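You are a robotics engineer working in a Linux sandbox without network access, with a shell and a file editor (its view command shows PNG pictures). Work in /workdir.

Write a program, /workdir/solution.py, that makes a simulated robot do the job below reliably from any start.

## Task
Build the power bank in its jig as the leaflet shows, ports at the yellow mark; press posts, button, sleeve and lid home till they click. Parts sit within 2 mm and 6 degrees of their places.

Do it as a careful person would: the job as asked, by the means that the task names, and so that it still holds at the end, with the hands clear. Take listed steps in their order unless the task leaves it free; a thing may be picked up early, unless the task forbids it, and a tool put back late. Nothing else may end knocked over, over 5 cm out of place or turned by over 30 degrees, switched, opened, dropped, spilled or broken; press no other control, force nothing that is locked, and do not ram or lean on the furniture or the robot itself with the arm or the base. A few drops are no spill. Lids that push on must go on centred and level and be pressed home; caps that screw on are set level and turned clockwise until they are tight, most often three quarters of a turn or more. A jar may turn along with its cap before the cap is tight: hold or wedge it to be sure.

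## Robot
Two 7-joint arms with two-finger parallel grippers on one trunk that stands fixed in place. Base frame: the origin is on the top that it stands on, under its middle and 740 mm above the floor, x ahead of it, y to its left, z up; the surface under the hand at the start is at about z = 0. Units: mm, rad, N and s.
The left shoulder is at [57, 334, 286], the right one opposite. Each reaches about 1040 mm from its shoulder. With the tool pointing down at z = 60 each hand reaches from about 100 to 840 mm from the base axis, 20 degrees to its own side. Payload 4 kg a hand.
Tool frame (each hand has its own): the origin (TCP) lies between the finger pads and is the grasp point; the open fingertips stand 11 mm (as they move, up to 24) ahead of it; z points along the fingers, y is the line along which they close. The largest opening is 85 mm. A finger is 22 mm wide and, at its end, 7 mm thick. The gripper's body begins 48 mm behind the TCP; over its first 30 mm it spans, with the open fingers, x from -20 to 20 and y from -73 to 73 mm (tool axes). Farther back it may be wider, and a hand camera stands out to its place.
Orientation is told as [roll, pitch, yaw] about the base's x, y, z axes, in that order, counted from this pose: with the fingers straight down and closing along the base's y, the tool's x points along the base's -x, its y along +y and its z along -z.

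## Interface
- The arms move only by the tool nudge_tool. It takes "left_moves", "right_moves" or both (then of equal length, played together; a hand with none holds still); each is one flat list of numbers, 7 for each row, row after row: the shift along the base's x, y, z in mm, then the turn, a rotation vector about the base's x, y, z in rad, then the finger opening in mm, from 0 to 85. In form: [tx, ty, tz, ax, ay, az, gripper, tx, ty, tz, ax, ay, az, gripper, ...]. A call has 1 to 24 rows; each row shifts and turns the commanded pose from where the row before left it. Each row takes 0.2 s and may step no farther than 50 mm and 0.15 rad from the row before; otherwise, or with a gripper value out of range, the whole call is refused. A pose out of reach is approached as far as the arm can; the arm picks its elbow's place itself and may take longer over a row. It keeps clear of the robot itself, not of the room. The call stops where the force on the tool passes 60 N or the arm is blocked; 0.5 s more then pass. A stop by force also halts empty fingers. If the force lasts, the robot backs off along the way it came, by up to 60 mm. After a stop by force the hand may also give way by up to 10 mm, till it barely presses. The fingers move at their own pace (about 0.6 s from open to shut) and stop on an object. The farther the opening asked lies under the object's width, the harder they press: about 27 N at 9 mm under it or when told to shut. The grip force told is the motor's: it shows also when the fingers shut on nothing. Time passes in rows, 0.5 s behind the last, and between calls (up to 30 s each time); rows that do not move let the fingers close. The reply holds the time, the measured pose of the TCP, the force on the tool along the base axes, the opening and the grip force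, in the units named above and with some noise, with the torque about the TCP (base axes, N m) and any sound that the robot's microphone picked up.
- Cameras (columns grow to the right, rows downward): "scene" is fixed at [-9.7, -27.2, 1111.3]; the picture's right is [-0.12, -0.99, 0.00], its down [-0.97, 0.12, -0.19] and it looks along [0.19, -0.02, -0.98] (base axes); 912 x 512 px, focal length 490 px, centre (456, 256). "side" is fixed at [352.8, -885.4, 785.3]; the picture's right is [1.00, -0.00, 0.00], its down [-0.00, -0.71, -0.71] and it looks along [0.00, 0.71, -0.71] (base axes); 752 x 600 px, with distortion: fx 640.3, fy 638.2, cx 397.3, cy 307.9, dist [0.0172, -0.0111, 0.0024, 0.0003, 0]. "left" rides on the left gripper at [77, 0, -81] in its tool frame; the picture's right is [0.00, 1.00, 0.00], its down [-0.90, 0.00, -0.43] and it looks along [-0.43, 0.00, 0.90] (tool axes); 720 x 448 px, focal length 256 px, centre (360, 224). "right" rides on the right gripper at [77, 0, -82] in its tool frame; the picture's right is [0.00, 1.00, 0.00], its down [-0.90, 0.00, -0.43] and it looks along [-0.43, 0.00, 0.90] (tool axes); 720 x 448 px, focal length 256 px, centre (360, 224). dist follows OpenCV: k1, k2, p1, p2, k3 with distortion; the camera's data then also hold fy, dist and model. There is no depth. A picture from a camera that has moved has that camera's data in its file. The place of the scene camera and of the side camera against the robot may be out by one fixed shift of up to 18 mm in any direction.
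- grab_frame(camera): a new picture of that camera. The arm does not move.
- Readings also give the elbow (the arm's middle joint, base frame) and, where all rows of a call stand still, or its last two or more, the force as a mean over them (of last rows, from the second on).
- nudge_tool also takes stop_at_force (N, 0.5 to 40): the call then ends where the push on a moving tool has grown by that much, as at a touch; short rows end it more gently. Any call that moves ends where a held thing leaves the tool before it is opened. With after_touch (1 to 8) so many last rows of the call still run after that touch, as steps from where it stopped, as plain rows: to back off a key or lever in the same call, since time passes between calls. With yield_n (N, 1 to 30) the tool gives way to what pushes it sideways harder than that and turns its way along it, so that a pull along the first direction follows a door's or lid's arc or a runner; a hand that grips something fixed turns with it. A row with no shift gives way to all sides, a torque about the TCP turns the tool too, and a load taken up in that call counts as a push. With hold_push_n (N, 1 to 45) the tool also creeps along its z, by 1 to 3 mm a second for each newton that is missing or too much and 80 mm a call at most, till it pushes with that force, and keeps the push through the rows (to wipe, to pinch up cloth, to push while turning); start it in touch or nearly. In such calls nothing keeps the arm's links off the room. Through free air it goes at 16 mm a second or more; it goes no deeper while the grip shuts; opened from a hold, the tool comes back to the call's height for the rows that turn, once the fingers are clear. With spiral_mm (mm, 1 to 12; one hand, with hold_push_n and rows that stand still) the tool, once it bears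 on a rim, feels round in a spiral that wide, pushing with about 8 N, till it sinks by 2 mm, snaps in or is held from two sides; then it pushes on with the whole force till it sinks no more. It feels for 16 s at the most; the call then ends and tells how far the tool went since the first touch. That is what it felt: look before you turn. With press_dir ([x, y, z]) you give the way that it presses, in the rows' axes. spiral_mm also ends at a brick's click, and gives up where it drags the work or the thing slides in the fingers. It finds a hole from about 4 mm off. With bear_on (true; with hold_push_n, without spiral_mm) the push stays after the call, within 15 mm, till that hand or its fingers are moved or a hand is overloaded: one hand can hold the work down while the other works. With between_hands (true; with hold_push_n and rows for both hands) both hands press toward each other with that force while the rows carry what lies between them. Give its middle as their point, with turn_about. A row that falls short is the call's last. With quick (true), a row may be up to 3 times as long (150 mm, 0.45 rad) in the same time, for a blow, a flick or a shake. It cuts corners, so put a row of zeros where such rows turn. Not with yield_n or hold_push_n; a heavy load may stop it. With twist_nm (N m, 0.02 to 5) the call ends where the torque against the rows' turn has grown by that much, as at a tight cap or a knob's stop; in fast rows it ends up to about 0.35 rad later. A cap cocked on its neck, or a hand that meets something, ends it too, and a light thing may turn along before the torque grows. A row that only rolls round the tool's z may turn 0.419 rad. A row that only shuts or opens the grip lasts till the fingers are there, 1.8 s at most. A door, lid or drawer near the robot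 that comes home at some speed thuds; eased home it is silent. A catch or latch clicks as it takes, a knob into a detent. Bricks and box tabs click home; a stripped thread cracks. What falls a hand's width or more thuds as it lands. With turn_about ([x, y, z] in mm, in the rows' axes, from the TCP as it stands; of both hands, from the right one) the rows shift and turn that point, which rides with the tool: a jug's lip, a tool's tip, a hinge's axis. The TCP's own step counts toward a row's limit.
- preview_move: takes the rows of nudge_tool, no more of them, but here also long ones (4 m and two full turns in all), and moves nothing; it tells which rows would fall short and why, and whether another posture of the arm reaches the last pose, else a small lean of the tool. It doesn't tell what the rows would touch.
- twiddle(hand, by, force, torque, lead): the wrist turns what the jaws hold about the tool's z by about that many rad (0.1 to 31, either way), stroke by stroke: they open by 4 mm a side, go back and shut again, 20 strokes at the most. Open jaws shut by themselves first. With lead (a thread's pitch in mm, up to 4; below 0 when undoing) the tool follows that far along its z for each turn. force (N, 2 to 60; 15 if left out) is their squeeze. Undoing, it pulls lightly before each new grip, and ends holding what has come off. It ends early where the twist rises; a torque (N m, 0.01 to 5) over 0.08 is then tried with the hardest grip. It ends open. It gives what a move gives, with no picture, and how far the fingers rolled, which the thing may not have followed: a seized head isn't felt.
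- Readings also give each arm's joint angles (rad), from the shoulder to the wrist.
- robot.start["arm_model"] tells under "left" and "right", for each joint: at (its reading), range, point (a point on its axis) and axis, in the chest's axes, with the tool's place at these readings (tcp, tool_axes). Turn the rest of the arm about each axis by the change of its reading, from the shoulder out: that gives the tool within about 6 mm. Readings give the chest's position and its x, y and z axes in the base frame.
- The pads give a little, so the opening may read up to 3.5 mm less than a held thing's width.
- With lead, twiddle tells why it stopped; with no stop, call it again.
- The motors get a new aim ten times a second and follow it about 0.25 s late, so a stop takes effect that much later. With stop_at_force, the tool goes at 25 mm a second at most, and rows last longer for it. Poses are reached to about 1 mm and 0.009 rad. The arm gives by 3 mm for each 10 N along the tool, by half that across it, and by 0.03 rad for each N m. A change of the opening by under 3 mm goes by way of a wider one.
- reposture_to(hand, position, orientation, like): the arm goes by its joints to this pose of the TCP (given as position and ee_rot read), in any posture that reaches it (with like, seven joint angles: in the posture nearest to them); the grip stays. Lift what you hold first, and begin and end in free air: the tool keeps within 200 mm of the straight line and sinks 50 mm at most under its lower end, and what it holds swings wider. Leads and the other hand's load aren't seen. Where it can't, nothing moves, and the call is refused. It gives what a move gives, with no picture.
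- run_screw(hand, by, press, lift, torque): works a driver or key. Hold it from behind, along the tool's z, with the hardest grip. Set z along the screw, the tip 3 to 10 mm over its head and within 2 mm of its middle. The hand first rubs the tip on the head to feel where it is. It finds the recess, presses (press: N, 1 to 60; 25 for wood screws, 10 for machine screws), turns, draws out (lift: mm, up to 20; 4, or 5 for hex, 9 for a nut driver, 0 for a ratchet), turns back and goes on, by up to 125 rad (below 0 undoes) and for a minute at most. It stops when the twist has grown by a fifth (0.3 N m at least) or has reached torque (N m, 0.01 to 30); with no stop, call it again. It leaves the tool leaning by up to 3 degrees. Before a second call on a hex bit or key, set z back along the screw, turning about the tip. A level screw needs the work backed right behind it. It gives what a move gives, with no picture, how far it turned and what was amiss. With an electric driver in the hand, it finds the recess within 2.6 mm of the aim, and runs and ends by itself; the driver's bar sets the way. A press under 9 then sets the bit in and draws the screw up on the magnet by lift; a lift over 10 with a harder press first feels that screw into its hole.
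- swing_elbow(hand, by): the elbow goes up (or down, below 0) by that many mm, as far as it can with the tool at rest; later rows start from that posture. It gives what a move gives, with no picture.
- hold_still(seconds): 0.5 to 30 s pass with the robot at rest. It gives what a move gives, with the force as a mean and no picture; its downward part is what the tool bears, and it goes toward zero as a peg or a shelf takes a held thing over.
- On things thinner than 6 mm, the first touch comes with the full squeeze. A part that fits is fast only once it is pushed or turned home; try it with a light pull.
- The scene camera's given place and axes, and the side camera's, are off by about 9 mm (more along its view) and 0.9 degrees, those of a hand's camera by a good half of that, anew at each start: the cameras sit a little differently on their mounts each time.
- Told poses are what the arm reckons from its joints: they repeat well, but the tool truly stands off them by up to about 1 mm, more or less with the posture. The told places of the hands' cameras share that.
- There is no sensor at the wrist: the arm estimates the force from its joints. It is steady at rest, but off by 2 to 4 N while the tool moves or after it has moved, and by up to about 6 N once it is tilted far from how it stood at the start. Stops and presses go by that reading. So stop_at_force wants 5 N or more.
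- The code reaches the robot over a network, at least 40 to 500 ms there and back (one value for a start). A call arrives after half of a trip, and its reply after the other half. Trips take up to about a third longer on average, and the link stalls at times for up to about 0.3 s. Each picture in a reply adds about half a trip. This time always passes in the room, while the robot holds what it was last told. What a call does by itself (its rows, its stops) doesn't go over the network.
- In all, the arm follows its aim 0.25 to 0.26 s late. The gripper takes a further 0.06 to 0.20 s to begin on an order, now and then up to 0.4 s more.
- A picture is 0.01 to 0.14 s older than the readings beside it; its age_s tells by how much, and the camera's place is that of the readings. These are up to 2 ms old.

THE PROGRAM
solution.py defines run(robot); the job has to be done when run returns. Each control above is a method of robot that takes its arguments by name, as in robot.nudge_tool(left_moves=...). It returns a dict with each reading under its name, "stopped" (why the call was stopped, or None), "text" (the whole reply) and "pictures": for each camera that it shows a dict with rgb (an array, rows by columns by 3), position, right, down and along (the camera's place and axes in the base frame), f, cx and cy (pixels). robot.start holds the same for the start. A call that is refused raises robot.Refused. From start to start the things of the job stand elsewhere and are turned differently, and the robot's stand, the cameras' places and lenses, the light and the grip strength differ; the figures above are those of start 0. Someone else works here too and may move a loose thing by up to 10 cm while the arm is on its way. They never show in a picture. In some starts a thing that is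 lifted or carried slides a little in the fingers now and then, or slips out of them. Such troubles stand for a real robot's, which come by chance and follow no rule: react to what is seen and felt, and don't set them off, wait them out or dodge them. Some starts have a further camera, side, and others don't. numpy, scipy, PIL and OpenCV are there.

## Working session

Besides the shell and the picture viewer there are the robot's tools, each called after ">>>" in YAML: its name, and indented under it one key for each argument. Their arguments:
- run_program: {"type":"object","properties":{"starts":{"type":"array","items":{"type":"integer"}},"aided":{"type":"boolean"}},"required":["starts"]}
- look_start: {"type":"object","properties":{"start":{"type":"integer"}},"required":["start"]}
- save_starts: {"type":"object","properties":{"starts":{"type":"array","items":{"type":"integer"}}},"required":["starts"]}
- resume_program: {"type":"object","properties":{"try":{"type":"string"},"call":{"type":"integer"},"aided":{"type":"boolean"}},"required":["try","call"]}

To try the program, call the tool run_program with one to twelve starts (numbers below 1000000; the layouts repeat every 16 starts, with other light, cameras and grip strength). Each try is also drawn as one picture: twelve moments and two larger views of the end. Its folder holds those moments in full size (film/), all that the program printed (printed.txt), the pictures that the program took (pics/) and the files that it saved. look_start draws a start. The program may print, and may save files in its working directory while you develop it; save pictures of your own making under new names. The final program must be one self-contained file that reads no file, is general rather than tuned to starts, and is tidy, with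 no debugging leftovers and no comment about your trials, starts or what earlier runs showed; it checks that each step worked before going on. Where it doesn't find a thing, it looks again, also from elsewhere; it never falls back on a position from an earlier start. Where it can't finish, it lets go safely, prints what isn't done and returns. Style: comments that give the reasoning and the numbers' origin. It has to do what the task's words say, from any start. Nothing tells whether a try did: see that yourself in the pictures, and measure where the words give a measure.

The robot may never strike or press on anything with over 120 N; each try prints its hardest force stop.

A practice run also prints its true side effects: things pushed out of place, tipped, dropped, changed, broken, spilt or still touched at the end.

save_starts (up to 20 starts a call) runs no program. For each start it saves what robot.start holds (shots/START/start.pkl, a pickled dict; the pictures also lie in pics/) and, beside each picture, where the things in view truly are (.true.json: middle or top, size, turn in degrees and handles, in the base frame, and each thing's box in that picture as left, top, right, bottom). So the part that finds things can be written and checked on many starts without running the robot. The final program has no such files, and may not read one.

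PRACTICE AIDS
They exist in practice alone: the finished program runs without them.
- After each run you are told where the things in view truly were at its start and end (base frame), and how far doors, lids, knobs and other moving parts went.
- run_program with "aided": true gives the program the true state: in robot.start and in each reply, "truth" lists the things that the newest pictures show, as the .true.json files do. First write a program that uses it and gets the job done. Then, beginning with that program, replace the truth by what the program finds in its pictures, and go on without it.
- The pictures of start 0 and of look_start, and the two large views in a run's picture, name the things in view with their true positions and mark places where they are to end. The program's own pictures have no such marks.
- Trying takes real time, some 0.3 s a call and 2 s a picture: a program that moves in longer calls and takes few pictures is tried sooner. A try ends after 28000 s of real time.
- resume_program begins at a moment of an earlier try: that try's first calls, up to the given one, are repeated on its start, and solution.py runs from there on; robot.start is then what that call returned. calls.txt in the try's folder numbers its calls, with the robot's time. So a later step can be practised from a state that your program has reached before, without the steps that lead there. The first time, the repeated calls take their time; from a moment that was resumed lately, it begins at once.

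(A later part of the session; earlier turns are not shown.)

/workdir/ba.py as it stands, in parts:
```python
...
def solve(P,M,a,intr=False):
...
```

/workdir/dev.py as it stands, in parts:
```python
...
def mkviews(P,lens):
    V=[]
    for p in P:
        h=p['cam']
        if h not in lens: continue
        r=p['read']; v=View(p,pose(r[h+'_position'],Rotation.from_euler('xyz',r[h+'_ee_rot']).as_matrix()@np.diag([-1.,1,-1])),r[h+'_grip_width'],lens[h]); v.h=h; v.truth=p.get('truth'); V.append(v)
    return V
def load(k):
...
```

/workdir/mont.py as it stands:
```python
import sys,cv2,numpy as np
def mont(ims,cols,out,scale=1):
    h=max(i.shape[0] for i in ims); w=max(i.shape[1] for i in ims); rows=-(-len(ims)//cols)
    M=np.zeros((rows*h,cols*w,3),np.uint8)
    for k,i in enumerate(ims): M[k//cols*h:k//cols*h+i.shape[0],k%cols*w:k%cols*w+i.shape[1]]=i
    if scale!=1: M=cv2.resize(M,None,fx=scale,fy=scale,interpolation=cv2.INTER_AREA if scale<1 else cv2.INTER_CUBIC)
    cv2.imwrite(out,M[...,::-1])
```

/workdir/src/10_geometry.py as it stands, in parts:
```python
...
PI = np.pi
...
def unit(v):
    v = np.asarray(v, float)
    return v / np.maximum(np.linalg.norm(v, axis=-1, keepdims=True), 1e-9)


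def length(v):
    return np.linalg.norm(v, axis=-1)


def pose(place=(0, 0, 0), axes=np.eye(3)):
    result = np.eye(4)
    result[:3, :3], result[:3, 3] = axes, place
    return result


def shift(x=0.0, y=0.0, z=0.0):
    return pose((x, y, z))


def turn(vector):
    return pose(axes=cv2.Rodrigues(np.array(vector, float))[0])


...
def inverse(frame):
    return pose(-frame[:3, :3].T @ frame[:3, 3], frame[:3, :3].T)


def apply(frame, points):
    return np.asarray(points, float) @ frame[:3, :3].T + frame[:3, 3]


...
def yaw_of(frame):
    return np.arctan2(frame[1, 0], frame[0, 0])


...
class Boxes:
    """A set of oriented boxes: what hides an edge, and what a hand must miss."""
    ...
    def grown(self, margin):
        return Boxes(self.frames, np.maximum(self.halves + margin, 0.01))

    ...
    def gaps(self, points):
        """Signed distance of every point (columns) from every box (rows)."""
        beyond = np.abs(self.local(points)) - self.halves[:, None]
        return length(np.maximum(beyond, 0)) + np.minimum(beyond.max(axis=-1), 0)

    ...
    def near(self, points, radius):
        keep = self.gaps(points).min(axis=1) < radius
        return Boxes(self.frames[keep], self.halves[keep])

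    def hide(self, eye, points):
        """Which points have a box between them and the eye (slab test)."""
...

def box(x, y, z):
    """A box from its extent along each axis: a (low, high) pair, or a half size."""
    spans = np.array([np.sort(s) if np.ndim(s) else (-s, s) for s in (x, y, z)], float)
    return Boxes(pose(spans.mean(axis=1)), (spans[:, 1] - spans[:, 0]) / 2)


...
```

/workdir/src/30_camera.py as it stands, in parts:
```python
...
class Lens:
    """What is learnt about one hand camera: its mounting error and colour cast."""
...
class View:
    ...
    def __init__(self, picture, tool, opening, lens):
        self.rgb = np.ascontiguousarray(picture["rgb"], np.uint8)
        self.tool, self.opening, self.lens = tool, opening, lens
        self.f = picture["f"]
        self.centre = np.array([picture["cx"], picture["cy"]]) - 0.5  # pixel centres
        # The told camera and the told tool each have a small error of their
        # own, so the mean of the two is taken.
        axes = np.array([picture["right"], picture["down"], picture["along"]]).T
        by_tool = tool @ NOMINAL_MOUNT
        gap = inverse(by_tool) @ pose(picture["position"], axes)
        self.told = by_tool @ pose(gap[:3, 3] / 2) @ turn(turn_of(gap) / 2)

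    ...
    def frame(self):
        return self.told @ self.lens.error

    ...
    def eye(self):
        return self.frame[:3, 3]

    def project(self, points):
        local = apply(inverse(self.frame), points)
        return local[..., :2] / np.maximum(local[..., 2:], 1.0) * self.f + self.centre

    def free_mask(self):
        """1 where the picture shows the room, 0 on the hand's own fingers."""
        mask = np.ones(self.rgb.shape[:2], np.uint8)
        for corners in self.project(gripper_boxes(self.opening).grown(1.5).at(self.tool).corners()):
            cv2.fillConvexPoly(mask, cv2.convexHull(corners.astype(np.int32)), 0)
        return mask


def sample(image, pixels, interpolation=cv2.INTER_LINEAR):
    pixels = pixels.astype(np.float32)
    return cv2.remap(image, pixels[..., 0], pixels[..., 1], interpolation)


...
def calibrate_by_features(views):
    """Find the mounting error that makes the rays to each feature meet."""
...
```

View /tmp/a.png

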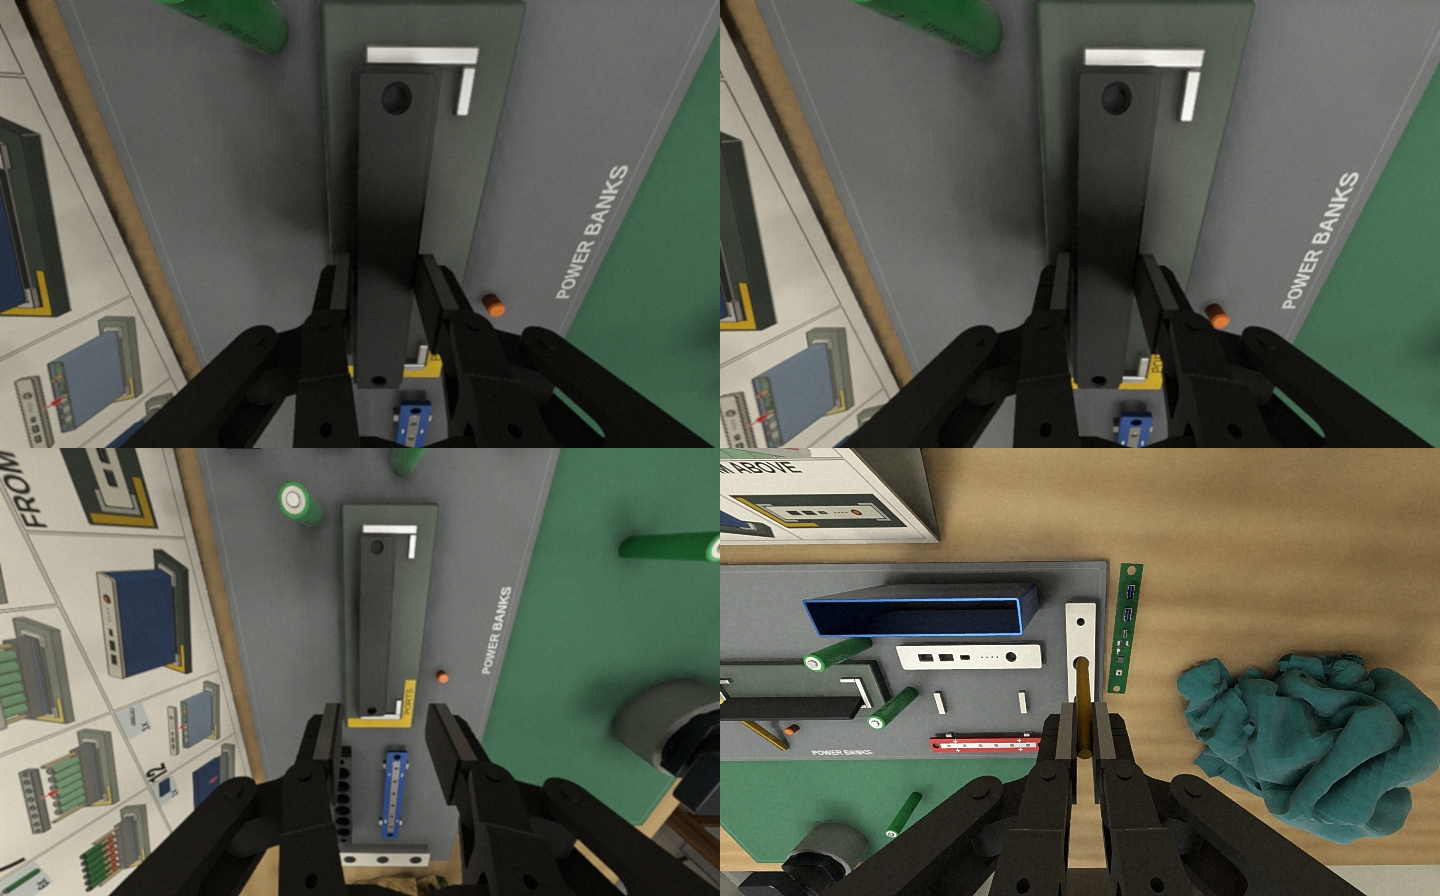

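```bash
cd /workdir && cat > src/20_shapes.py <<'E'
# ---------------------------------------------------------------------------
# What the things look like. The sizes were measured in close pictures; x runs
# along the bank, with the ports at -x, and z = 0 is the underside.
# ---------------------------------------------------------------------------

(PLAIN, BLACK, DARK, GREY, WHITE, YELLOW, BLUE, RED, ORANGE, GREEN, BRASS) = range(11)


class Shape:
    """Solid boxes, and points along the outlines of the faces.

    Each row of `marks` holds a point, the way out of its face, the face's
    normal, the length of outline that it stands for and the face's colour.
    The flank of a rod has no normal: there the point lies on the axis, and
    the way out is as long as the radius.
    """

    def __init__(self, marks=(), solids=Boxes()):
        self.marks, self.solids = np.reshape(marks, (-1, 11)), solids

    def __add__(self, other):
        return Shape(np.concatenate([self.marks, other.marks]), self.solids + other.solids)

    def at(self, frame):
        marks = self.marks.copy()
        marks[:, :9] = (marks[:, :9].reshape(-1, 3) @ frame[:3, :3].T).reshape(-1, 9)
        marks[:, :3] += frame[:3, 3]
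        return Shape(marks, self.solids.at(frame))

    def outline(self, eye):
        """Points, tangents, ways out and colours of the faces turned to the eye."""
        point, out, normal, span, colour = np.split(self.marks.copy(), (3, 6, 9, 10), axis=1)
        flank = length(normal) < 0.5
        axis, radius, sight = unit(out[flank]), length(out[flank])[:, None], eye - point[flank]
        sight -= axis * (sight * axis).sum(axis=1, keepdims=True)
        sine = np.minimum(radius / (length(sight)[:, None] + 1e-6), 1)
        normal[flank], out[flank] = unit(sight), np.cross(axis, unit(sight))
        point[flank] += radius * (out[flank] * np.sqrt(1 - sine ** 2) + normal[flank] * sine)
        facing = (unit(eye - point) * normal).sum(axis=1) > 0.12
        tangent = np.cross(normal, out) * span
        return point[facing], tangent[facing], out[facing], colour[facing, 0].astype(int)


def marked(points, out, normal, span, colour):
    columns = [np.broadcast_to(v, points.shape) for v in (points, out, normal)]
    return Shape(np.column_stack(columns + [np.full((len(points), 2), (span, colour))]))


def stations(low, high):
    """Places about 1.2 mm apart along an edge, clear of its rounded corners."""
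    inset = min(2.0, (high - low) / 4)
    return np.linspace(low + inset, high - inset, max(2, int((high - low - 2 * inset) / 1.2)))


def panel(x, y, z, colour, facing=1, out=1):
    """A level rectangle; with out = -1, a window in a face of that colour."""
    spans, result = extents(x, y), Shape()
    for axis, side in itertools.product((0, 1), (0, 1)):
        along, across = np.eye(3)[[1 - axis, axis]]
        points = np.outer(stations(*spans[1 - axis]), along) + across * spans[axis, side] + Z * z
        result += marked(points, across * (2 * side - 1) * out, Z * facing, 1.2, colour)
    return result


def spokes(radius):
    angles = np.linspace(0, 2 * PI, int(2 * PI * radius / 0.8), endpoint=False)
    return np.outer(np.cos(angles), X) + np.outer(np.sin(angles), Y)


def disc(radius, z, colour, facing=1):
    return marked(spokes(radius) * radius + Z * z, spokes(radius), Z * facing, 1.2, colour)


def holes(places, radius, z, colour, facing=1):
    rim = marked(spokes(radius) * radius + Z * z, -spokes(radius), Z * facing, 1.2, colour)
    return sum((rim.at(shift(x)) for x in places), Shape())


def block(x, y, z, colour):
    spans, result = extents(x, y, z), Shape(solids=box(x, y, z))
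    for axis, side in itertools.product(range(3), (0, 1)):
        order = np.roll(range(3), 2 - axis)
        face = panel(*spans[order[:2]], spans[axis, side], colour, facing=2 * side - 1)
        result += face.at(pose(axes=np.eye(3)[:, order]))
    return result


def rod(radius, low, high, colour):
    result, around = Shape(solids=box(radius, radius, (low, high))), spokes(radius)
    for end, way in ((low, -Z), (high, Z)):
        result += marked(around * radius + Z * end, way, around, 1.2, colour)
        result += marked(np.outer(stations(low, high), Z), way * radius, 0, 1.2, colour)
    return result


def both_ends(shape):
    return shape + shape.at(turn(Z * PI))


POST_PLACES, CELL_PLACES, SWITCH_PLACE = (-73, 73), (-55, -33, -11, 11, 33, 55), 48
MAT_TOP, JIG_TOP = 8, 22

MAT = block(380, 135, (0, MAT_TOP), GREY)
RACK = block(95, 16, (0, 14), WHITE) + holes((-75, -25, 25), 9.5, 14, WHITE) + holes((75,), 4.5, 14, WHITE)
# The jig's origin is the middle of its pocket's floor.
JIG = (block(103, 37, (MAT_TOP - JIG_TOP, 0), DARK)
       + both_ends(block((84.7, 90), 21, (0, 6), WHITE) + block((67, 83.5), (16.2, 21), (0, 6), WHITE)
                   + block((67, 83.5), (-21, -16.2), (0, 6), WHITE))
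       + panel((-103, -92), 34, 0, YELLOW) + panel((-92, -45), (-34, -24), 0, YELLOW))


def rail(colour):
    return (block(80, 12, (0, 5), colour) + holes(POST_PLACES, 4.5, 5, colour)
            + holes(POST_PLACES, 4.5, 0, colour, facing=-1) + panel(66, 4, 5, colour, out=-1))


def lid_openings(z, facing):
    windows = [panel((x - w, x + w), h, z, WHITE, facing, out=-1)
               for x, w, h in ((-52, 8.25, 4.5), (-28, 8.25, 4.5), (-6, 5.5, 2.75))]
    return sum(windows, holes((SWITCH_PLACE,), 6, z, WHITE, facing))


SHAPES = {
    "foot": block(83, 15, (0, 6), DARK) + block(81, 13, (6, 10), DARK) + holes(POST_PLACES, 5, 10, DARK),
    "post": rod(4, 1, 88, BRASS) + disc(3, 89, BRASS) + disc(3, 0, BRASS, facing=-1),
    "minus rail": rail(BLUE),
    "plus rail": rail(RED),
    "deep spacer": (block(80, 12, (0, 20), BLACK)
                    + holes(POST_PLACES, 4.5, 20, BLACK) + holes(POST_PLACES, 4.5, 0, BLACK, facing=-1)
                    + holes(CELL_PLACES, 10.5, 20, BLACK) + holes(CELL_PLACES, 9.5, 0, BLACK, facing=-1)),
    "cell": (rod(9, 0, 65, GREEN) + disc(9, 65, GREEN) + disc(6.6, 65, WHITE)
             + disc(9, 0, GREEN, facing=-1)),
    "shallow spacer": (block(80, 12, (0, 12), WHITE)
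                       + holes(POST_PLACES, 4.5, 12, WHITE) + holes(POST_PLACES, 4.5, 0, WHITE, facing=-1)
                       + holes(CELL_PLACES, 5.4, 12, WHITE) + holes(CELL_PLACES, 10.5, 0, WHITE, facing=-1)),
    "board": (block(80, 12, (0, 1.6), GREEN) + holes(POST_PLACES, 4.5, 1.6, GREEN)
              + holes(POST_PLACES, 4.5, 0, GREEN, facing=-1)
              + block((-59.2, -44.8), 3.5, (1.6, 13), PLAIN) + block((-35.2, -20.8), 3.5, (1.6, 13), PLAIN)
              + block((44.5, 51.5), 3.5, (1.6, 4), PLAIN)),
    "button": rod(5, 0, 10.5, ORANGE) + disc(5, 10.5, ORANGE) + disc(5, 0, ORANGE, facing=-1),
    "sleeve": block(83, 15, (0, 88), BLUE) + panel(81, 13, 88, BLUE, out=-1) + panel(81, 13, 0, BLUE, -1, out=-1),
    "lid": block(81, 13, (0, 4), WHITE) + block(83, 15, (4, 10), WHITE) + lid_openings(10, 1) + lid_openings(0, -1),
}


E
python - <<'E'
s=open('/workdir/src/10_geometry.py').read()
s=s.replace('''def box(x, y, z):
    """A box from its extent along each axis: a (low, high) pair, or a half size."""
    spans = np.array([np.sort(s) if np.ndim(s) else (-s, s) for s in (x, y, z)], float)
''','''def extents(*spans):
    """Each extent is given as a (low, high) pair, or as a half size."""
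    return np.array([np.sort(s) if np.ndim(s) else (-s, s) for s in spans], float)


def box(x, y, z):
    spans = extents(x, y, z)
''')
open('/workdir/src/10_geometry.py','w').write(s)
E
cat > src/40_fit.py <<'E'
# ---------------------------------------------------------------------------
# Fitting a shape to pictures
# ---------------------------------------------------------------------------

STEP = 0.5  # pixels between the samples of a profile


def colour_match(rgb, colour):
    return np.ones(rgb.shape[:-1], np.float32)


class Edges:
    """A shape's outline in one view, with the picture's edges across it."""

    def __init__(self, view, shape, hiders, spacing):
        self.view = view
        point, tangent, out, colour = shape.outline(view.eye)
        pixel = view.project(point)
        along = view.project(point + tangent) - pixel
        # Thin the points out to an even spacing in the picture.
        inside = view.shows(point)
        keep = np.flatnonzero(np.diff((length(along) * inside).cumsum() // spacing, prepend=0))
        keep = keep[~(hiders + shape.self_hiders()).hide(view.eye, point[keep])]
        self.point, self.pixel, self.colour = point[keep], pixel[keep], colour[keep]
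        self.along = unit(along[keep])
        self.normal = self.along[:, ::-1] * (-1, 1)  # out of the face, as it is seen from the front

    def __len__(self):
        return len(self.point)

    def rates(self, pivot):
        """Pixels that each point moves outward per shift and turn of the pivot frame."""
        camera = self.view.frame
        local = apply(inverse(camera), self.point)
        push = np.column_stack([self.normal, -(self.normal * local[:, :2]).sum(axis=1) / local[:, 2]])
        push = (push * self.view.f / local[:, 2:]) @ camera[:3, :3].T @ pivot[:3, :3]
        return np.column_stack([push, np.cross(apply(inverse(pivot), self.point), push)])

    def scan(self, reach):
        """The edges within reach: how much each looks like the face's, and its offset."""
        steps = int(reach / STEP) + 6
        offsets = np.arange(-steps, steps + 1) * STEP
        line = self.pixel[:, None] + self.normal[:, None] * offsets[:, None]
        left, middle, right = (sample(self.view.rgb, line + self.along[:, None] * side, cv2.INTER_CUBIC)
                               .astype(np.float32) for side in (-1, 0, 1))
        rgb = ndimage.gaussian_filter1d(left + middle + right, 1.1, axis=1) / 3
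        slope = length(np.gradient(rgb, STEP, axis=1))
        sideways = ndimage.uniform_filter1d(length(right - left), 3, axis=1) / 2
        before, after = np.roll(slope, 1, axis=1), np.roll(slope, -1, axis=1)
        peak = (slope > before) & (slope >= after) & (np.abs(offsets) <= reach)
        where = offsets + STEP * 0.5 * (after - before) / np.maximum(2 * slope - before - after, 1e-3) * peak
        # Grain gives slopes of about 2 levels a pixel, more where it is bright.
        contrast = np.maximum(slope ** 2 - sideways ** 2, 0) / (2.5 + rgb.mean(axis=2) / 25) ** 2
        inner = colour_match(rgb * self.view.lens.gain, self.colour[:, None])
        inner = np.maximum(np.roll(inner, 2, axis=1), np.roll(inner, 4, axis=1))
        return peak * contrast / (1 + contrast) * (0.15 + 0.85 * inner), where


def moved(pivot, change):
    return pivot @ pose(change[:3]) @ turn(change[3:]) @ inverse(pivot)


def best_change(score, rates, spread, so_far):
    """Random search for the small move that puts most points on edges."""
    random = np.random.default_rng(0)
    rows, middle = np.arange(len(score))[:, None] * score.shape[1], score.shape[1] // 2
    mean, scatter = np.zeros(6), np.eye(6)
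    for _ in range(9):
        tries = mean + random.standard_normal((160, 6)) @ np.linalg.cholesky(scatter).T
        offsets = (rates * spread / STEP) @ tries.T
        blur = np.clip(0.5 * np.median(offsets.std(axis=1)), 1.2, 12)
        soft = np.minimum(ndimage.gaussian_filter1d(score, blur, axis=1) * blur * 2.5, 1)
        columns = np.clip(offsets + middle + 0.5, 0, 2 * middle).astype(int)
        merit = soft.ravel()[rows + columns].mean(axis=0) - 0.004 * ((tries + so_far / spread) ** 2).sum(axis=1)
        elite = tries[np.argsort(-merit)[:20]]
        mean, scatter = elite.mean(axis=0), 0.7 * np.cov(elite.T) + 0.3 * scatter
    return mean * spread


def nearest_edges(score, where, offsets, width):
    """For each point, the weight and offset of the best edge near it."""
    weights = score * np.exp(-0.5 * ((where - offsets[:, None]) / width) ** 2)
    best = (np.arange(len(score)), weights.argmax(axis=1))
    return weights[best], where[best]


def polish(score, where, rates, spread, so_far):
    """Least squares on the nearest edges. An edge is good to about a pixel,
    counting that its neighbours share its error."""
    change = np.zeros(len(spread))
    for width in (1.2, 1.0, 0.8, 0.6, 0.6):
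        weight, offset = nearest_edges(score, where, rates @ change, width)
        normal = rates.T @ (rates * weight[:, None]) + np.diag(spread ** -2.0)
        change = np.linalg.solve(normal, rates.T @ (weight * offset) - so_far / spread ** 2)
    return change


def fit(shape, frame, views, spread, hiders=Boxes(), pivot=None):
    """Move a shape from a guess onto its edges in the views.

    `spread` tells how far off the guess may be, in shifts and turns of the
    pivot frame (by default the base axes, at the shape's middle). Returns the
    pose and the share of the outline that the pictures bear out.
    """
    corners = shape.solids.at(frame).corners().reshape(-1, 3)
    pivot = pose(corners.mean(axis=0)) if pivot is None else pivot
    spread, total, share = np.array(spread, float), np.zeros(6), 0.0
    hiders = hiders.near(pivot[:3, 3], 250)
    for searching, spacing in ((True, 5), (False, 3), (False, 3)):
        placed = shape.at(moved(pivot, total) @ frame)
        outlines = [edges for view in views if len(edges := Edges(view, placed, hiders, spacing))]
        if sum(map(len, outlines)) < 6:
            return frame, 0.0
        rates = np.concatenate([edges.rates(pivot) for edges in outlines])
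        reach = np.clip(2.5 * np.percentile(length(rates * spread), 90), 3, 40) if searching else 3
        score, where = map(np.concatenate, zip(*(edges.scan(reach) for edges in outlines)))
        change = best_change(score, rates, spread, total) if searching else polish(score, where, rates, spread, total)
        total += change
        share = nearest_edges(score, where, rates @ change, 1.0)[0].mean()
    return moved(pivot, total) @ frame, share


E
python - <<'E'
s=open('/workdir/src/20_shapes.py').read()
s=s.replace('''    def outline(self, eye):''','''    def self_hiders(self):
        """The solids that can hide the shape's own edges; a rod's box would hide its flanks."""
        flanks = self.marks[length(self.marks[:, 6:9]) < 0.5, :3][::8]
        square = self.solids.gaps(flanks).min(axis=1, initial=1) > -3.9
        return Boxes(self.solids.frames[square], self.solids.halves[square]).grown(-0.15)

    def outline(self, eye):''')
open('/workdir/src/20_shapes.py','w').write(s)
s=open('/workdir/src/30_camera.py').read()
s=s.replace('''    def free_mask(self):''','''    def shows(self, points):
        """Which points lie in the picture, and not behind the hand's own fingers."""
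        if self.mask is None:
            self.mask = cv2.erode(self.free_mask(), np.ones((7, 7), np.uint8), borderValue=0)
        pixels = np.clip(self.project(points), -1, 2000)
        return sample(self.mask, pixels.reshape(-1, *pixels.shape[-2:]), cv2.INTER_NEAREST).reshape(pixels.shape[:-1]) > 0

    def free_mask(self):''').replace('''        self.f = picture["f"]
''','''        self.f, self.mask = picture["f"], None
''')
open('/workdir/src/30_camera.py','w').write(s)
E
cat >> dev.py <<'E'
NAMES={'case foot':'foot','minus rail':'minus rail','deep cell spacer':'deep spacer','shallow cell spacer':'shallow spacer','plus rail':'plus rail','charging board':'board','round cell':'cell','brass post':'post','push button':'button','case sleeve':'sleeve','case lid':'lid'}
def tpose(t): return pose(t['centre'])@turn(Z*np.radians(t['yaw']))@shift(z=-t['size'][2]/2)
def overlay(v,shapes,around=None,size=(640,400),zoom=None,hiders=None,gamma=.7,spacing=3,rotate=True):
    P=v.project(np.concatenate([s.solids.corners().reshape(-1,3) for s in shapes]) if around is None else np.reshape(around,(-1,3)))
    c=P.mean(0); A=np.eye(2)
    if rotate and len(P)>2:
        d=np.linalg.svd(P-c,full_matrices=False)[2][0]; A=np.array([d,[-d[1],d[0]]])
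    Q=(P-c)@A.T; c=c+(Q.max(0)+Q.min(0))/2@A
    z=zoom or min(np.array(size)/(np.ptp(Q,axis=0)+14)); M=np.c_[A*z,np.array(size)/2-A@c*z]
    im=cv2.warpAffine(v.rgb,M,size,flags=cv2.INTER_CUBIC); im=((im/255.)**gamma*255).astype(np.uint8)
    for s in shapes:
        if not len(s.marks): continue
        for q in Edges(v,s,hiders or Boxes(),spacing).pixel@M[:,:2].T+M[:,2]: cv2.circle(im,(int(q[0]*16),int(q[1]*16)),12,(255,0,255),-1,cv2.LINE_AA,4)
    return im
def nearest(V,p,n=5):
    V=[v for v in V if v.shows(np.array([p]))[0]]; return sorted(V,key=lambda v:length(v.eye-p))[:n]
E
cat > t5.py <<'E'
from dev import *
ims=[]
for k in range(16):
    V,T,J=load(k); out=[]
    for h in('left','right'):
        vs=nearest([v for v in V if v.h==h],J[:3,3]); t=time.time()
        f,q=fit(JIG,J@shift(z=22),vs,(12,12,1,.001,.001,.08)); f,q=fit(JIG,f,vs,(2,2,2,.005,.005,.02))
        out.append('%s %.3f q%.2f %.1fs'%(f[:3,3]-J[:3,3],yaw_of(f)+PI/2,q,time.time()-t))
    print(k,*out)
    if k in(0,10,5): ims+=[overlay(v,[JIG.at(f)],size=(760,330)) for v in vs[:2]]
mont(ims,2,'/tmp/a.png')
E
python t5.py
```

```text
0 [-9.4  -1.3  19.88] -0.002 q0.79 0.3s [-10.32   0.38  22.16] 0.005 q0.76 0.3s
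1 [-10.25   0.22  21.54] 0.002 q0.78 0.5s [-9.35  0.78 21.74] 0.002 q0.72 0.5s
2 [-10.78   0.88  20.65] 0.002 q0.72 0.3s [-9.18  0.92 19.73] -0.002 q0.74 0.2s
3 [-9.91  0.25 22.14] 0.001 q0.72 0.3s [-9.56 -0.37 21.56] 0.000 q0.80 0.3s
4 [-10.07  -0.5   20.69] -0.001 q0.80 0.3s [-9.63  1.05 21.07] 0.000 q0.76 0.2s
5 [-9.86  0.01 21.24] 0.000 q0.77 0.2s [-10.01   0.24  21.04] 0.001 q0.70 0.2s
6 [-10.68  -0.78  20.98] -0.001 q0.79 0.2s [-10.01  -0.04  21.46] 0.001 q0.80 0.2s
7 [-10.76   0.37  20.18] -0.002 q0.79 0.2s [-10.29   0.62  20.58] -0.001 q0.82 0.2s
8 [-8.11  0.93 20.57] 0.004 q0.74 0.2s [-9.94  0.27 20.94] 0.002 q0.80 0.2s
9 [-9.64  1.12 22.36] 0.003 q0.69 0.3s [-9.69  0.52 20.12] 0.002 q0.79 0.2s
10 [-9.39  1.16 23.  ] 0.007 q0.78 0.3s [-8.84  0.32 21.63] -0.002 q0.78 0.4s
11 [-11.56   0.15  20.83] -0.005 q0.73 0.2s [-11.43   0.65  21.01] -0.004 q0.84 0.2s
12 [-9.41  0.5  20.92] 0.003 q0.71 0.2s [-10.49   1.31  20.44] 0.001 q0.63 0.2s
13 [-9.95  0.62 20.73] 0.000 q0.76 0.2s [-9.75 -0.16 21.42] -0.001 q0.78 0.2s
14 [-10.39  -0.51  18.36] -0.004 q0.64 0.2s [-9.33  0.45 20.31] -0.002 q0.74 0.2s
15 [-9.69  0.37 20.89] 0.004 q0.68 0.2s [-10.81   0.42  20.93] 0.002 q0.76 0.2s
```

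View /tmp/a.png

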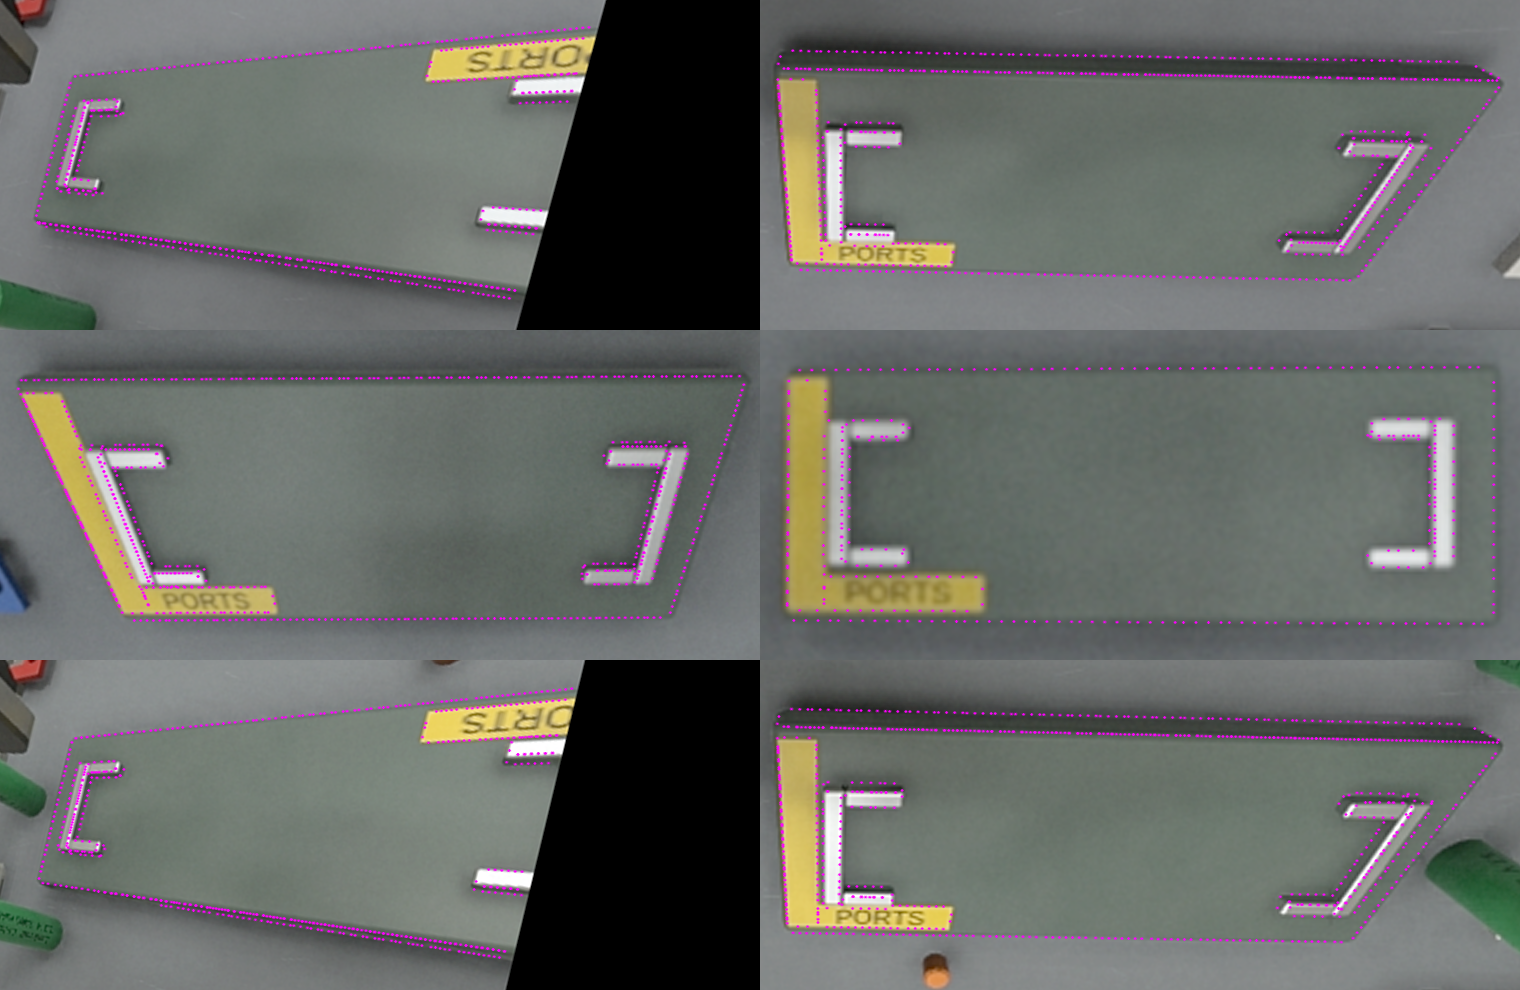

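```bash
cd /workdir && cat >> dev.py <<'E'
def close0():
    lens={'left':Lens(),'right':Lens()}; V=mkviews(pickle.load(open('/workdir/runs/005_start0/pics.pkl','rb'))+pickle.load(open('/workdir/runs/003_start0/pics.pkl','rb')),lens); f='/tmp/lensc0.pkl'
    if not os.path.exists(f):
        for h in lens: calibrate_by_features([v for v in V if v.h==h])
        pickle.dump({h:lens[h].error for h in lens},open(f,'wb'))
    for h,e in pickle.load(open(f,'rb')).items(): lens[h].error=e
    return V
E
cat > t5.py <<'E'
from dev import *
V=close0(); ims=[]
J=shift(330,-100,22)@turn(-Z*PI/2)
for e in(-80,80):
  p=apply(J,[e,0,3])
  for v in nearest(V,p,4):
    print(V.index(v),v.h,v.eye-p)
    ims.append(overlay(v,[],box((e-15,e+15),23,(0,6)).at(J).corners(),size=(390,330),gamma=1))
mont(ims,4,'/tmp/a.png')
E
python t5.py
```

```text
42 right [  7.48  -6.77 128.74]
17 left [  3.92  56.93 161.35]
60 left [  4.03  57.19 161.92]
68 left [-49.57 137.08 116.57]
6 right [105.9    7.81  63.64]
5 right [ 11.93   7.39 128.51]
41 right [   6.51 -119.87   81.83]
35 right [  7.25 -80.48 141.95]
```

View /tmp/a.png

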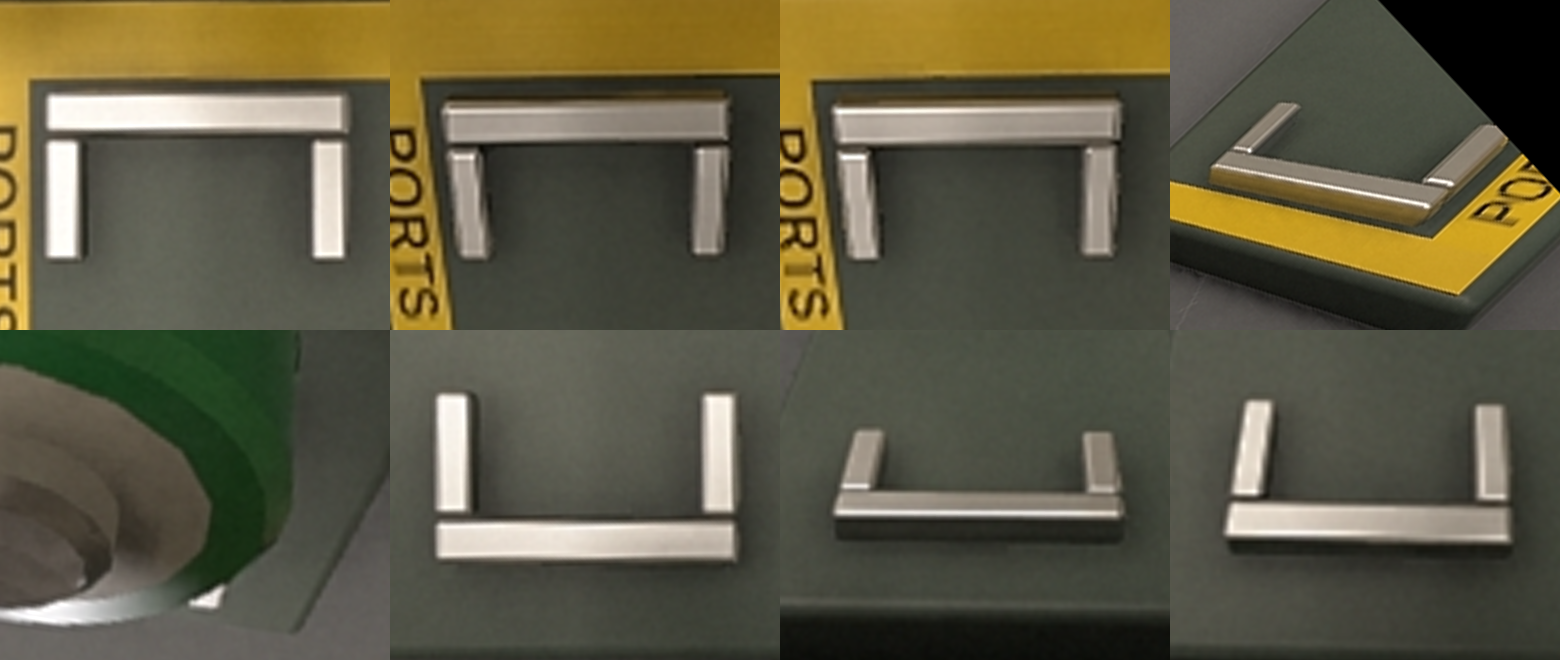

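```bash
cd /workdir && python - <<'E'
import pickle,glob,numpy as np
np.set_printoptions(precision=3,suppress=True,linewidth=200)
for d in sorted(glob.glob('shots/*'))[:6]:
    s=pickle.load(open(d+'/start.pkl','rb')); m=s['arm_model']['left']
    print(d,s['chest position'],np.array(s['chest axes'])[0],[j['point'] for j in m['joints'][:2]] if 'joints' in m else m)
print(m)
E
```

```text
shots/0 [-0.2, 0.1, 285.7] [1. 0. 0.] {'at': [-0.61156, 0.51627, -1.44251, 1.66504, 0.51749, 1.42698, 2.24589], 'range': [[-3.05433, 3.05433], [-2.19911, 2.19911], [-3.05433, 3.05433], [0.03491, 2.53073], [-3.05433, 3.05433], [-2.04204, 2.04204], [-3.05433, 3.05433]], 'point': [[60.0, 330.0, -128.3], [56.9, 334.4, 0.0], [138.3, 399.2, 183.0], [219.3, 455.0, 369.1], [344.4, 290.4, 342.1], [409.9, 208.6, 326.7], [409.6, 208.7, 159.3]], 'axis': [[0.0, 0.0, -1.0], [-0.5742, 0.8187, 0.0], [0.4041, 0.2834, 0.8697], [0.6327, 0.6001, -0.4895], [0.6197, -0.7714, -0.1447], [0.7796, 0.6263, 0.0], [-0.0009, 0.0011, -1.0]], 'slides': [False, False, False, False, False, False, False], 'tcp': [409.5, 208.8, 17.2], 'tool_axes': [[-1.0, -0.0016, 0.0009], [-0.0016, 1.0, 0.0011], [-0.0009, 0.0011, -1.0]]}
shots/1 [-0.0, 0.1, 285.6] [1. 0. 0.] {'at': [-0.35867, 0.42499, -0.8224, 1.49959, 0.31329, 1.35577, 2.65622], 'range': [[-3.05433, 3.05433], [-2.19911, 2.19911], [-3.05433, 3.05433], [0.03491, 2.53073], [-3.05433, 3.05433], [-2.04204, 2.04204], [-3.05433, 3.05433]], 'point': [[60.0, 330.0, -128.3], [58.1, 335.0, 0.0], [137.1, 371.4, 191.7], [215.8, 396.3, 385.3], [393.3, 295.5, 342.4], [484.6, 246.9, 319.7], [484.2, 246.7, 152.2]], 'axis': [[0.0, 0.0, -1.0], [-0.351, 0.9364, 0.0], [0.386, 0.1447, 0.9111], [0.3863, 0.8715, -0.3021], [0.8631, -0.4571, -0.2149], [0.4678, 0.8838, -0.0011], [-0.0018, -0.0002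, -1.0]], 'slides': [False, False, False, False, False, False, False], 'tcp': [483.9, 246.7, 10.2], 'tool_axes': [[-1.0, 0.0015, 0.0018], [0.0015, 1.0, -0.0003], [-0.0018, -0.0002, -1.0]]}
shots/10 [0.1, 0.0, 285.8] [1. 0. 0.] {'at': [-0.00105, 0.22899, -0.50527, 1.4755, 0.11048, 1.4652, 2.63824], 'range': [[-3.05433, 3.05433], [-2.19911, 2.19911], [-3.05433, 3.05433], [0.03491, 2.53073], [-3.05433, 3.05433], [-2.04204, 2.04204], [-3.05433, 3.05433]], 'point': [[60.0, 330.0, -128.3], [60.0, 335.4, 0.0], [107.7, 341.8, 204.9], [152.5, 336.3, 410.5], [330.9, 230.4, 389.3], [423.0, 179.3, 378.2], [423.0, 179.1, 210.7]], 'axis': [[0.0, 0.0, -1.0], [-0.001, 1.0, 0.0], [0.227, 0.0002, 0.9739], [0.4705, 0.8755, -0.1099], [0.8704, -0.481, -0.1051], [0.4836, 0.8753, -0.0003], [0.0001, -0.0004, -1.0]], 'slides': [False, False, False, False, False, False, False], 'tcp': [423.0, 179.1, 68.7], 'tool_axes': [[-1.0, 0.0014, -0.0001], [0.0014, 1.0, -0.0004], [0.0001, -0.0004, -1.0]]}
shots/11 [0.0, 0.2, 285.6] [1. 0. 0.] {'at': [0.53285, 0.30962, 1.04109, 1.5338, -0.26948, 1.45054, -2.62358], 'range': [[-3.05433, 3.05433], [-2.19911, 2.19911], [-3.05433, 3.05433], [0.03491, 2.53073], [-3.05433, 3.05433], [-2.04204, 2.04204], [-3.05433, 3.05433]], 'point': [[60.0, 330.0, -128.3], [62.7, 334.6, 0.0], [121.2, 307.6, 200.4], [179.3, 269.6, 399.1], [361.8, 366.8, 372.7], [453.2, 418.9, 360.2], [453.6, 418.6, 192.7]], 'axis': [[0.0, 0.0, -1.0], [0.508, 0.8614, 0.0], [0.2624, -0.1548, 0.9525], [-0.4513, 0.8528, 0.2629], [0.862, 0.4928, -0.1186], [-0.4964, 0.8681, -0.0015], [0.002, -0.0006, -1.0]], 'slides': [False, False, False, False, False, False, False], 'tcp': [453.9, 418.6, 50.7], 'tool_axes': [[-1.0, -0.0014, -0.002], [-0.0014, 1.0, -0.0006], [0.002, -0.0006, -1.0]]}
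shots/12 [0.1, -0.0, 285.9] [1. 0. 0.] {'at': [0.79482, 0.38275, 1.28456, 1.73992, -0.38118, 1.30603, -2.57052], 'range': [[-3.05433, 3.05433], [-2.19911, 2.19911], [-3.05433, 3.05433], [0.03491, 2.53073], [-3.05433, 3.05433], [-2.04204, 2.04204], [-3.05433, 3.05433]], 'point': [[60.0, 330.0, -128.3], [63.8, 333.8, 0.0], [123.4, 282.2, 195.2], [181.1, 220.8, 388.1], [353.0, 324.5, 331.6], [439.1, 379.7, 304.1], [439.5, 379.5, 136.6]], 'axis': [[0.0, 0.0, -1.0], [0.7138, 0.7004, 0.0], [0.2615, -0.2665, 0.9277], [-0.4218, 0.8329, 0.3582], [0.8118, 0.5229, -0.26], [-0.5418, 0.8405, -0.0011], [0.0021, 0.0, -1.0]], 'slides': [False, False, False, False, False, False, False], 'tcp': [439.8, 379.5, -5.4], 'tool_axes': [[-1.0, -0.0015, -0.0021], [-0.0015, 1.0, 0.0], [0.0021, 0.0, -1.0]]}
shots/13 [-0.1, -0.1, 285.9] [1. 0. 0.] {'at': [2.15286, -0.61453, 1.26187, 1.77744, 0.58364, 1.57394, 2.18934], 'range': [[-3.05433, 3.05433], [-2.19911, 2.19911], [-3.05433, 3.05433], [0.03491, 2.53073], [-3.05433, 3.05433], [-2.04204, 2.04204], [-3.05433, 3.05433]], 'point': [[60.0, 330.0, -128.3], [64.5, 327.0, 0.0], [136.5, 424.9, 171.9], [198.8, 523.1, 347.3], [315.4, 350.3, 351.6], [376.7, 263.9, 352.0], [377.0, 263.9, 184.6]], 'axis': [[0.0, 0.0, -1.0], [0.8353, -0.5497, 0.0], [0.3169, 0.4816, 0.8171], [0.6818, 0.4831, -0.5493], [0.5802, -0.8144, 0.0039], [0.8144, 0.5802, 0.0021], [0.0022, 0.0006, -1.0]], 'slides': [False, False, False, False, False, False, False], 'tcp': [377.3, 264.0, 42.5], 'tool_axes': [[-1.0, -0.0004, -0.0022], [-0.0004, 1.0, 0.0006], [0.0022, 0.0006, -1.0]]}
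{'at': [2.15286, -0.61453, 1.26187, 1.77744, 0.58364, 1.57394, 2.18934], 'range': [[-3.05433, 3.05433], [-2.19911, 2.19911], [-3.05433, 3.05433], [0.03491, 2.53073], [-3.05433, 3.05433], [-2.04204, 2.04204], [-3.05433, 3.05433]], 'point': [[60.0, 330.0, -128.3], [64.5, 327.0, 0.0], [136.5, 424.9, 171.9], [198.8, 523.1, 347.3], [315.4, 350.3, 351.6], [376.7, 263.9, 352.0], [377.0, 263.9, 184.6]], 'axis': [[0.0, 0.0, -1.0], [0.8353, -0.5497, 0.0], [0.3169, 0.4816, 0.8171], [0.6818, 0.4831, -0.5493], [0.5802, -0.8144, 0.0039], [0.8144, 0.5802, 0.0021], [0.0022, 0.0006, -1.0]], 'slides': [False, False, False, False, False, False, False], 'tcp': [377.3, 264.0, 42.5], 'tool_axes': [[-1.0, -0.0004, -0.0022], [-0.0004, 1.0, 0.0006], [0.0022, 0.0006, -1.0]]}
```

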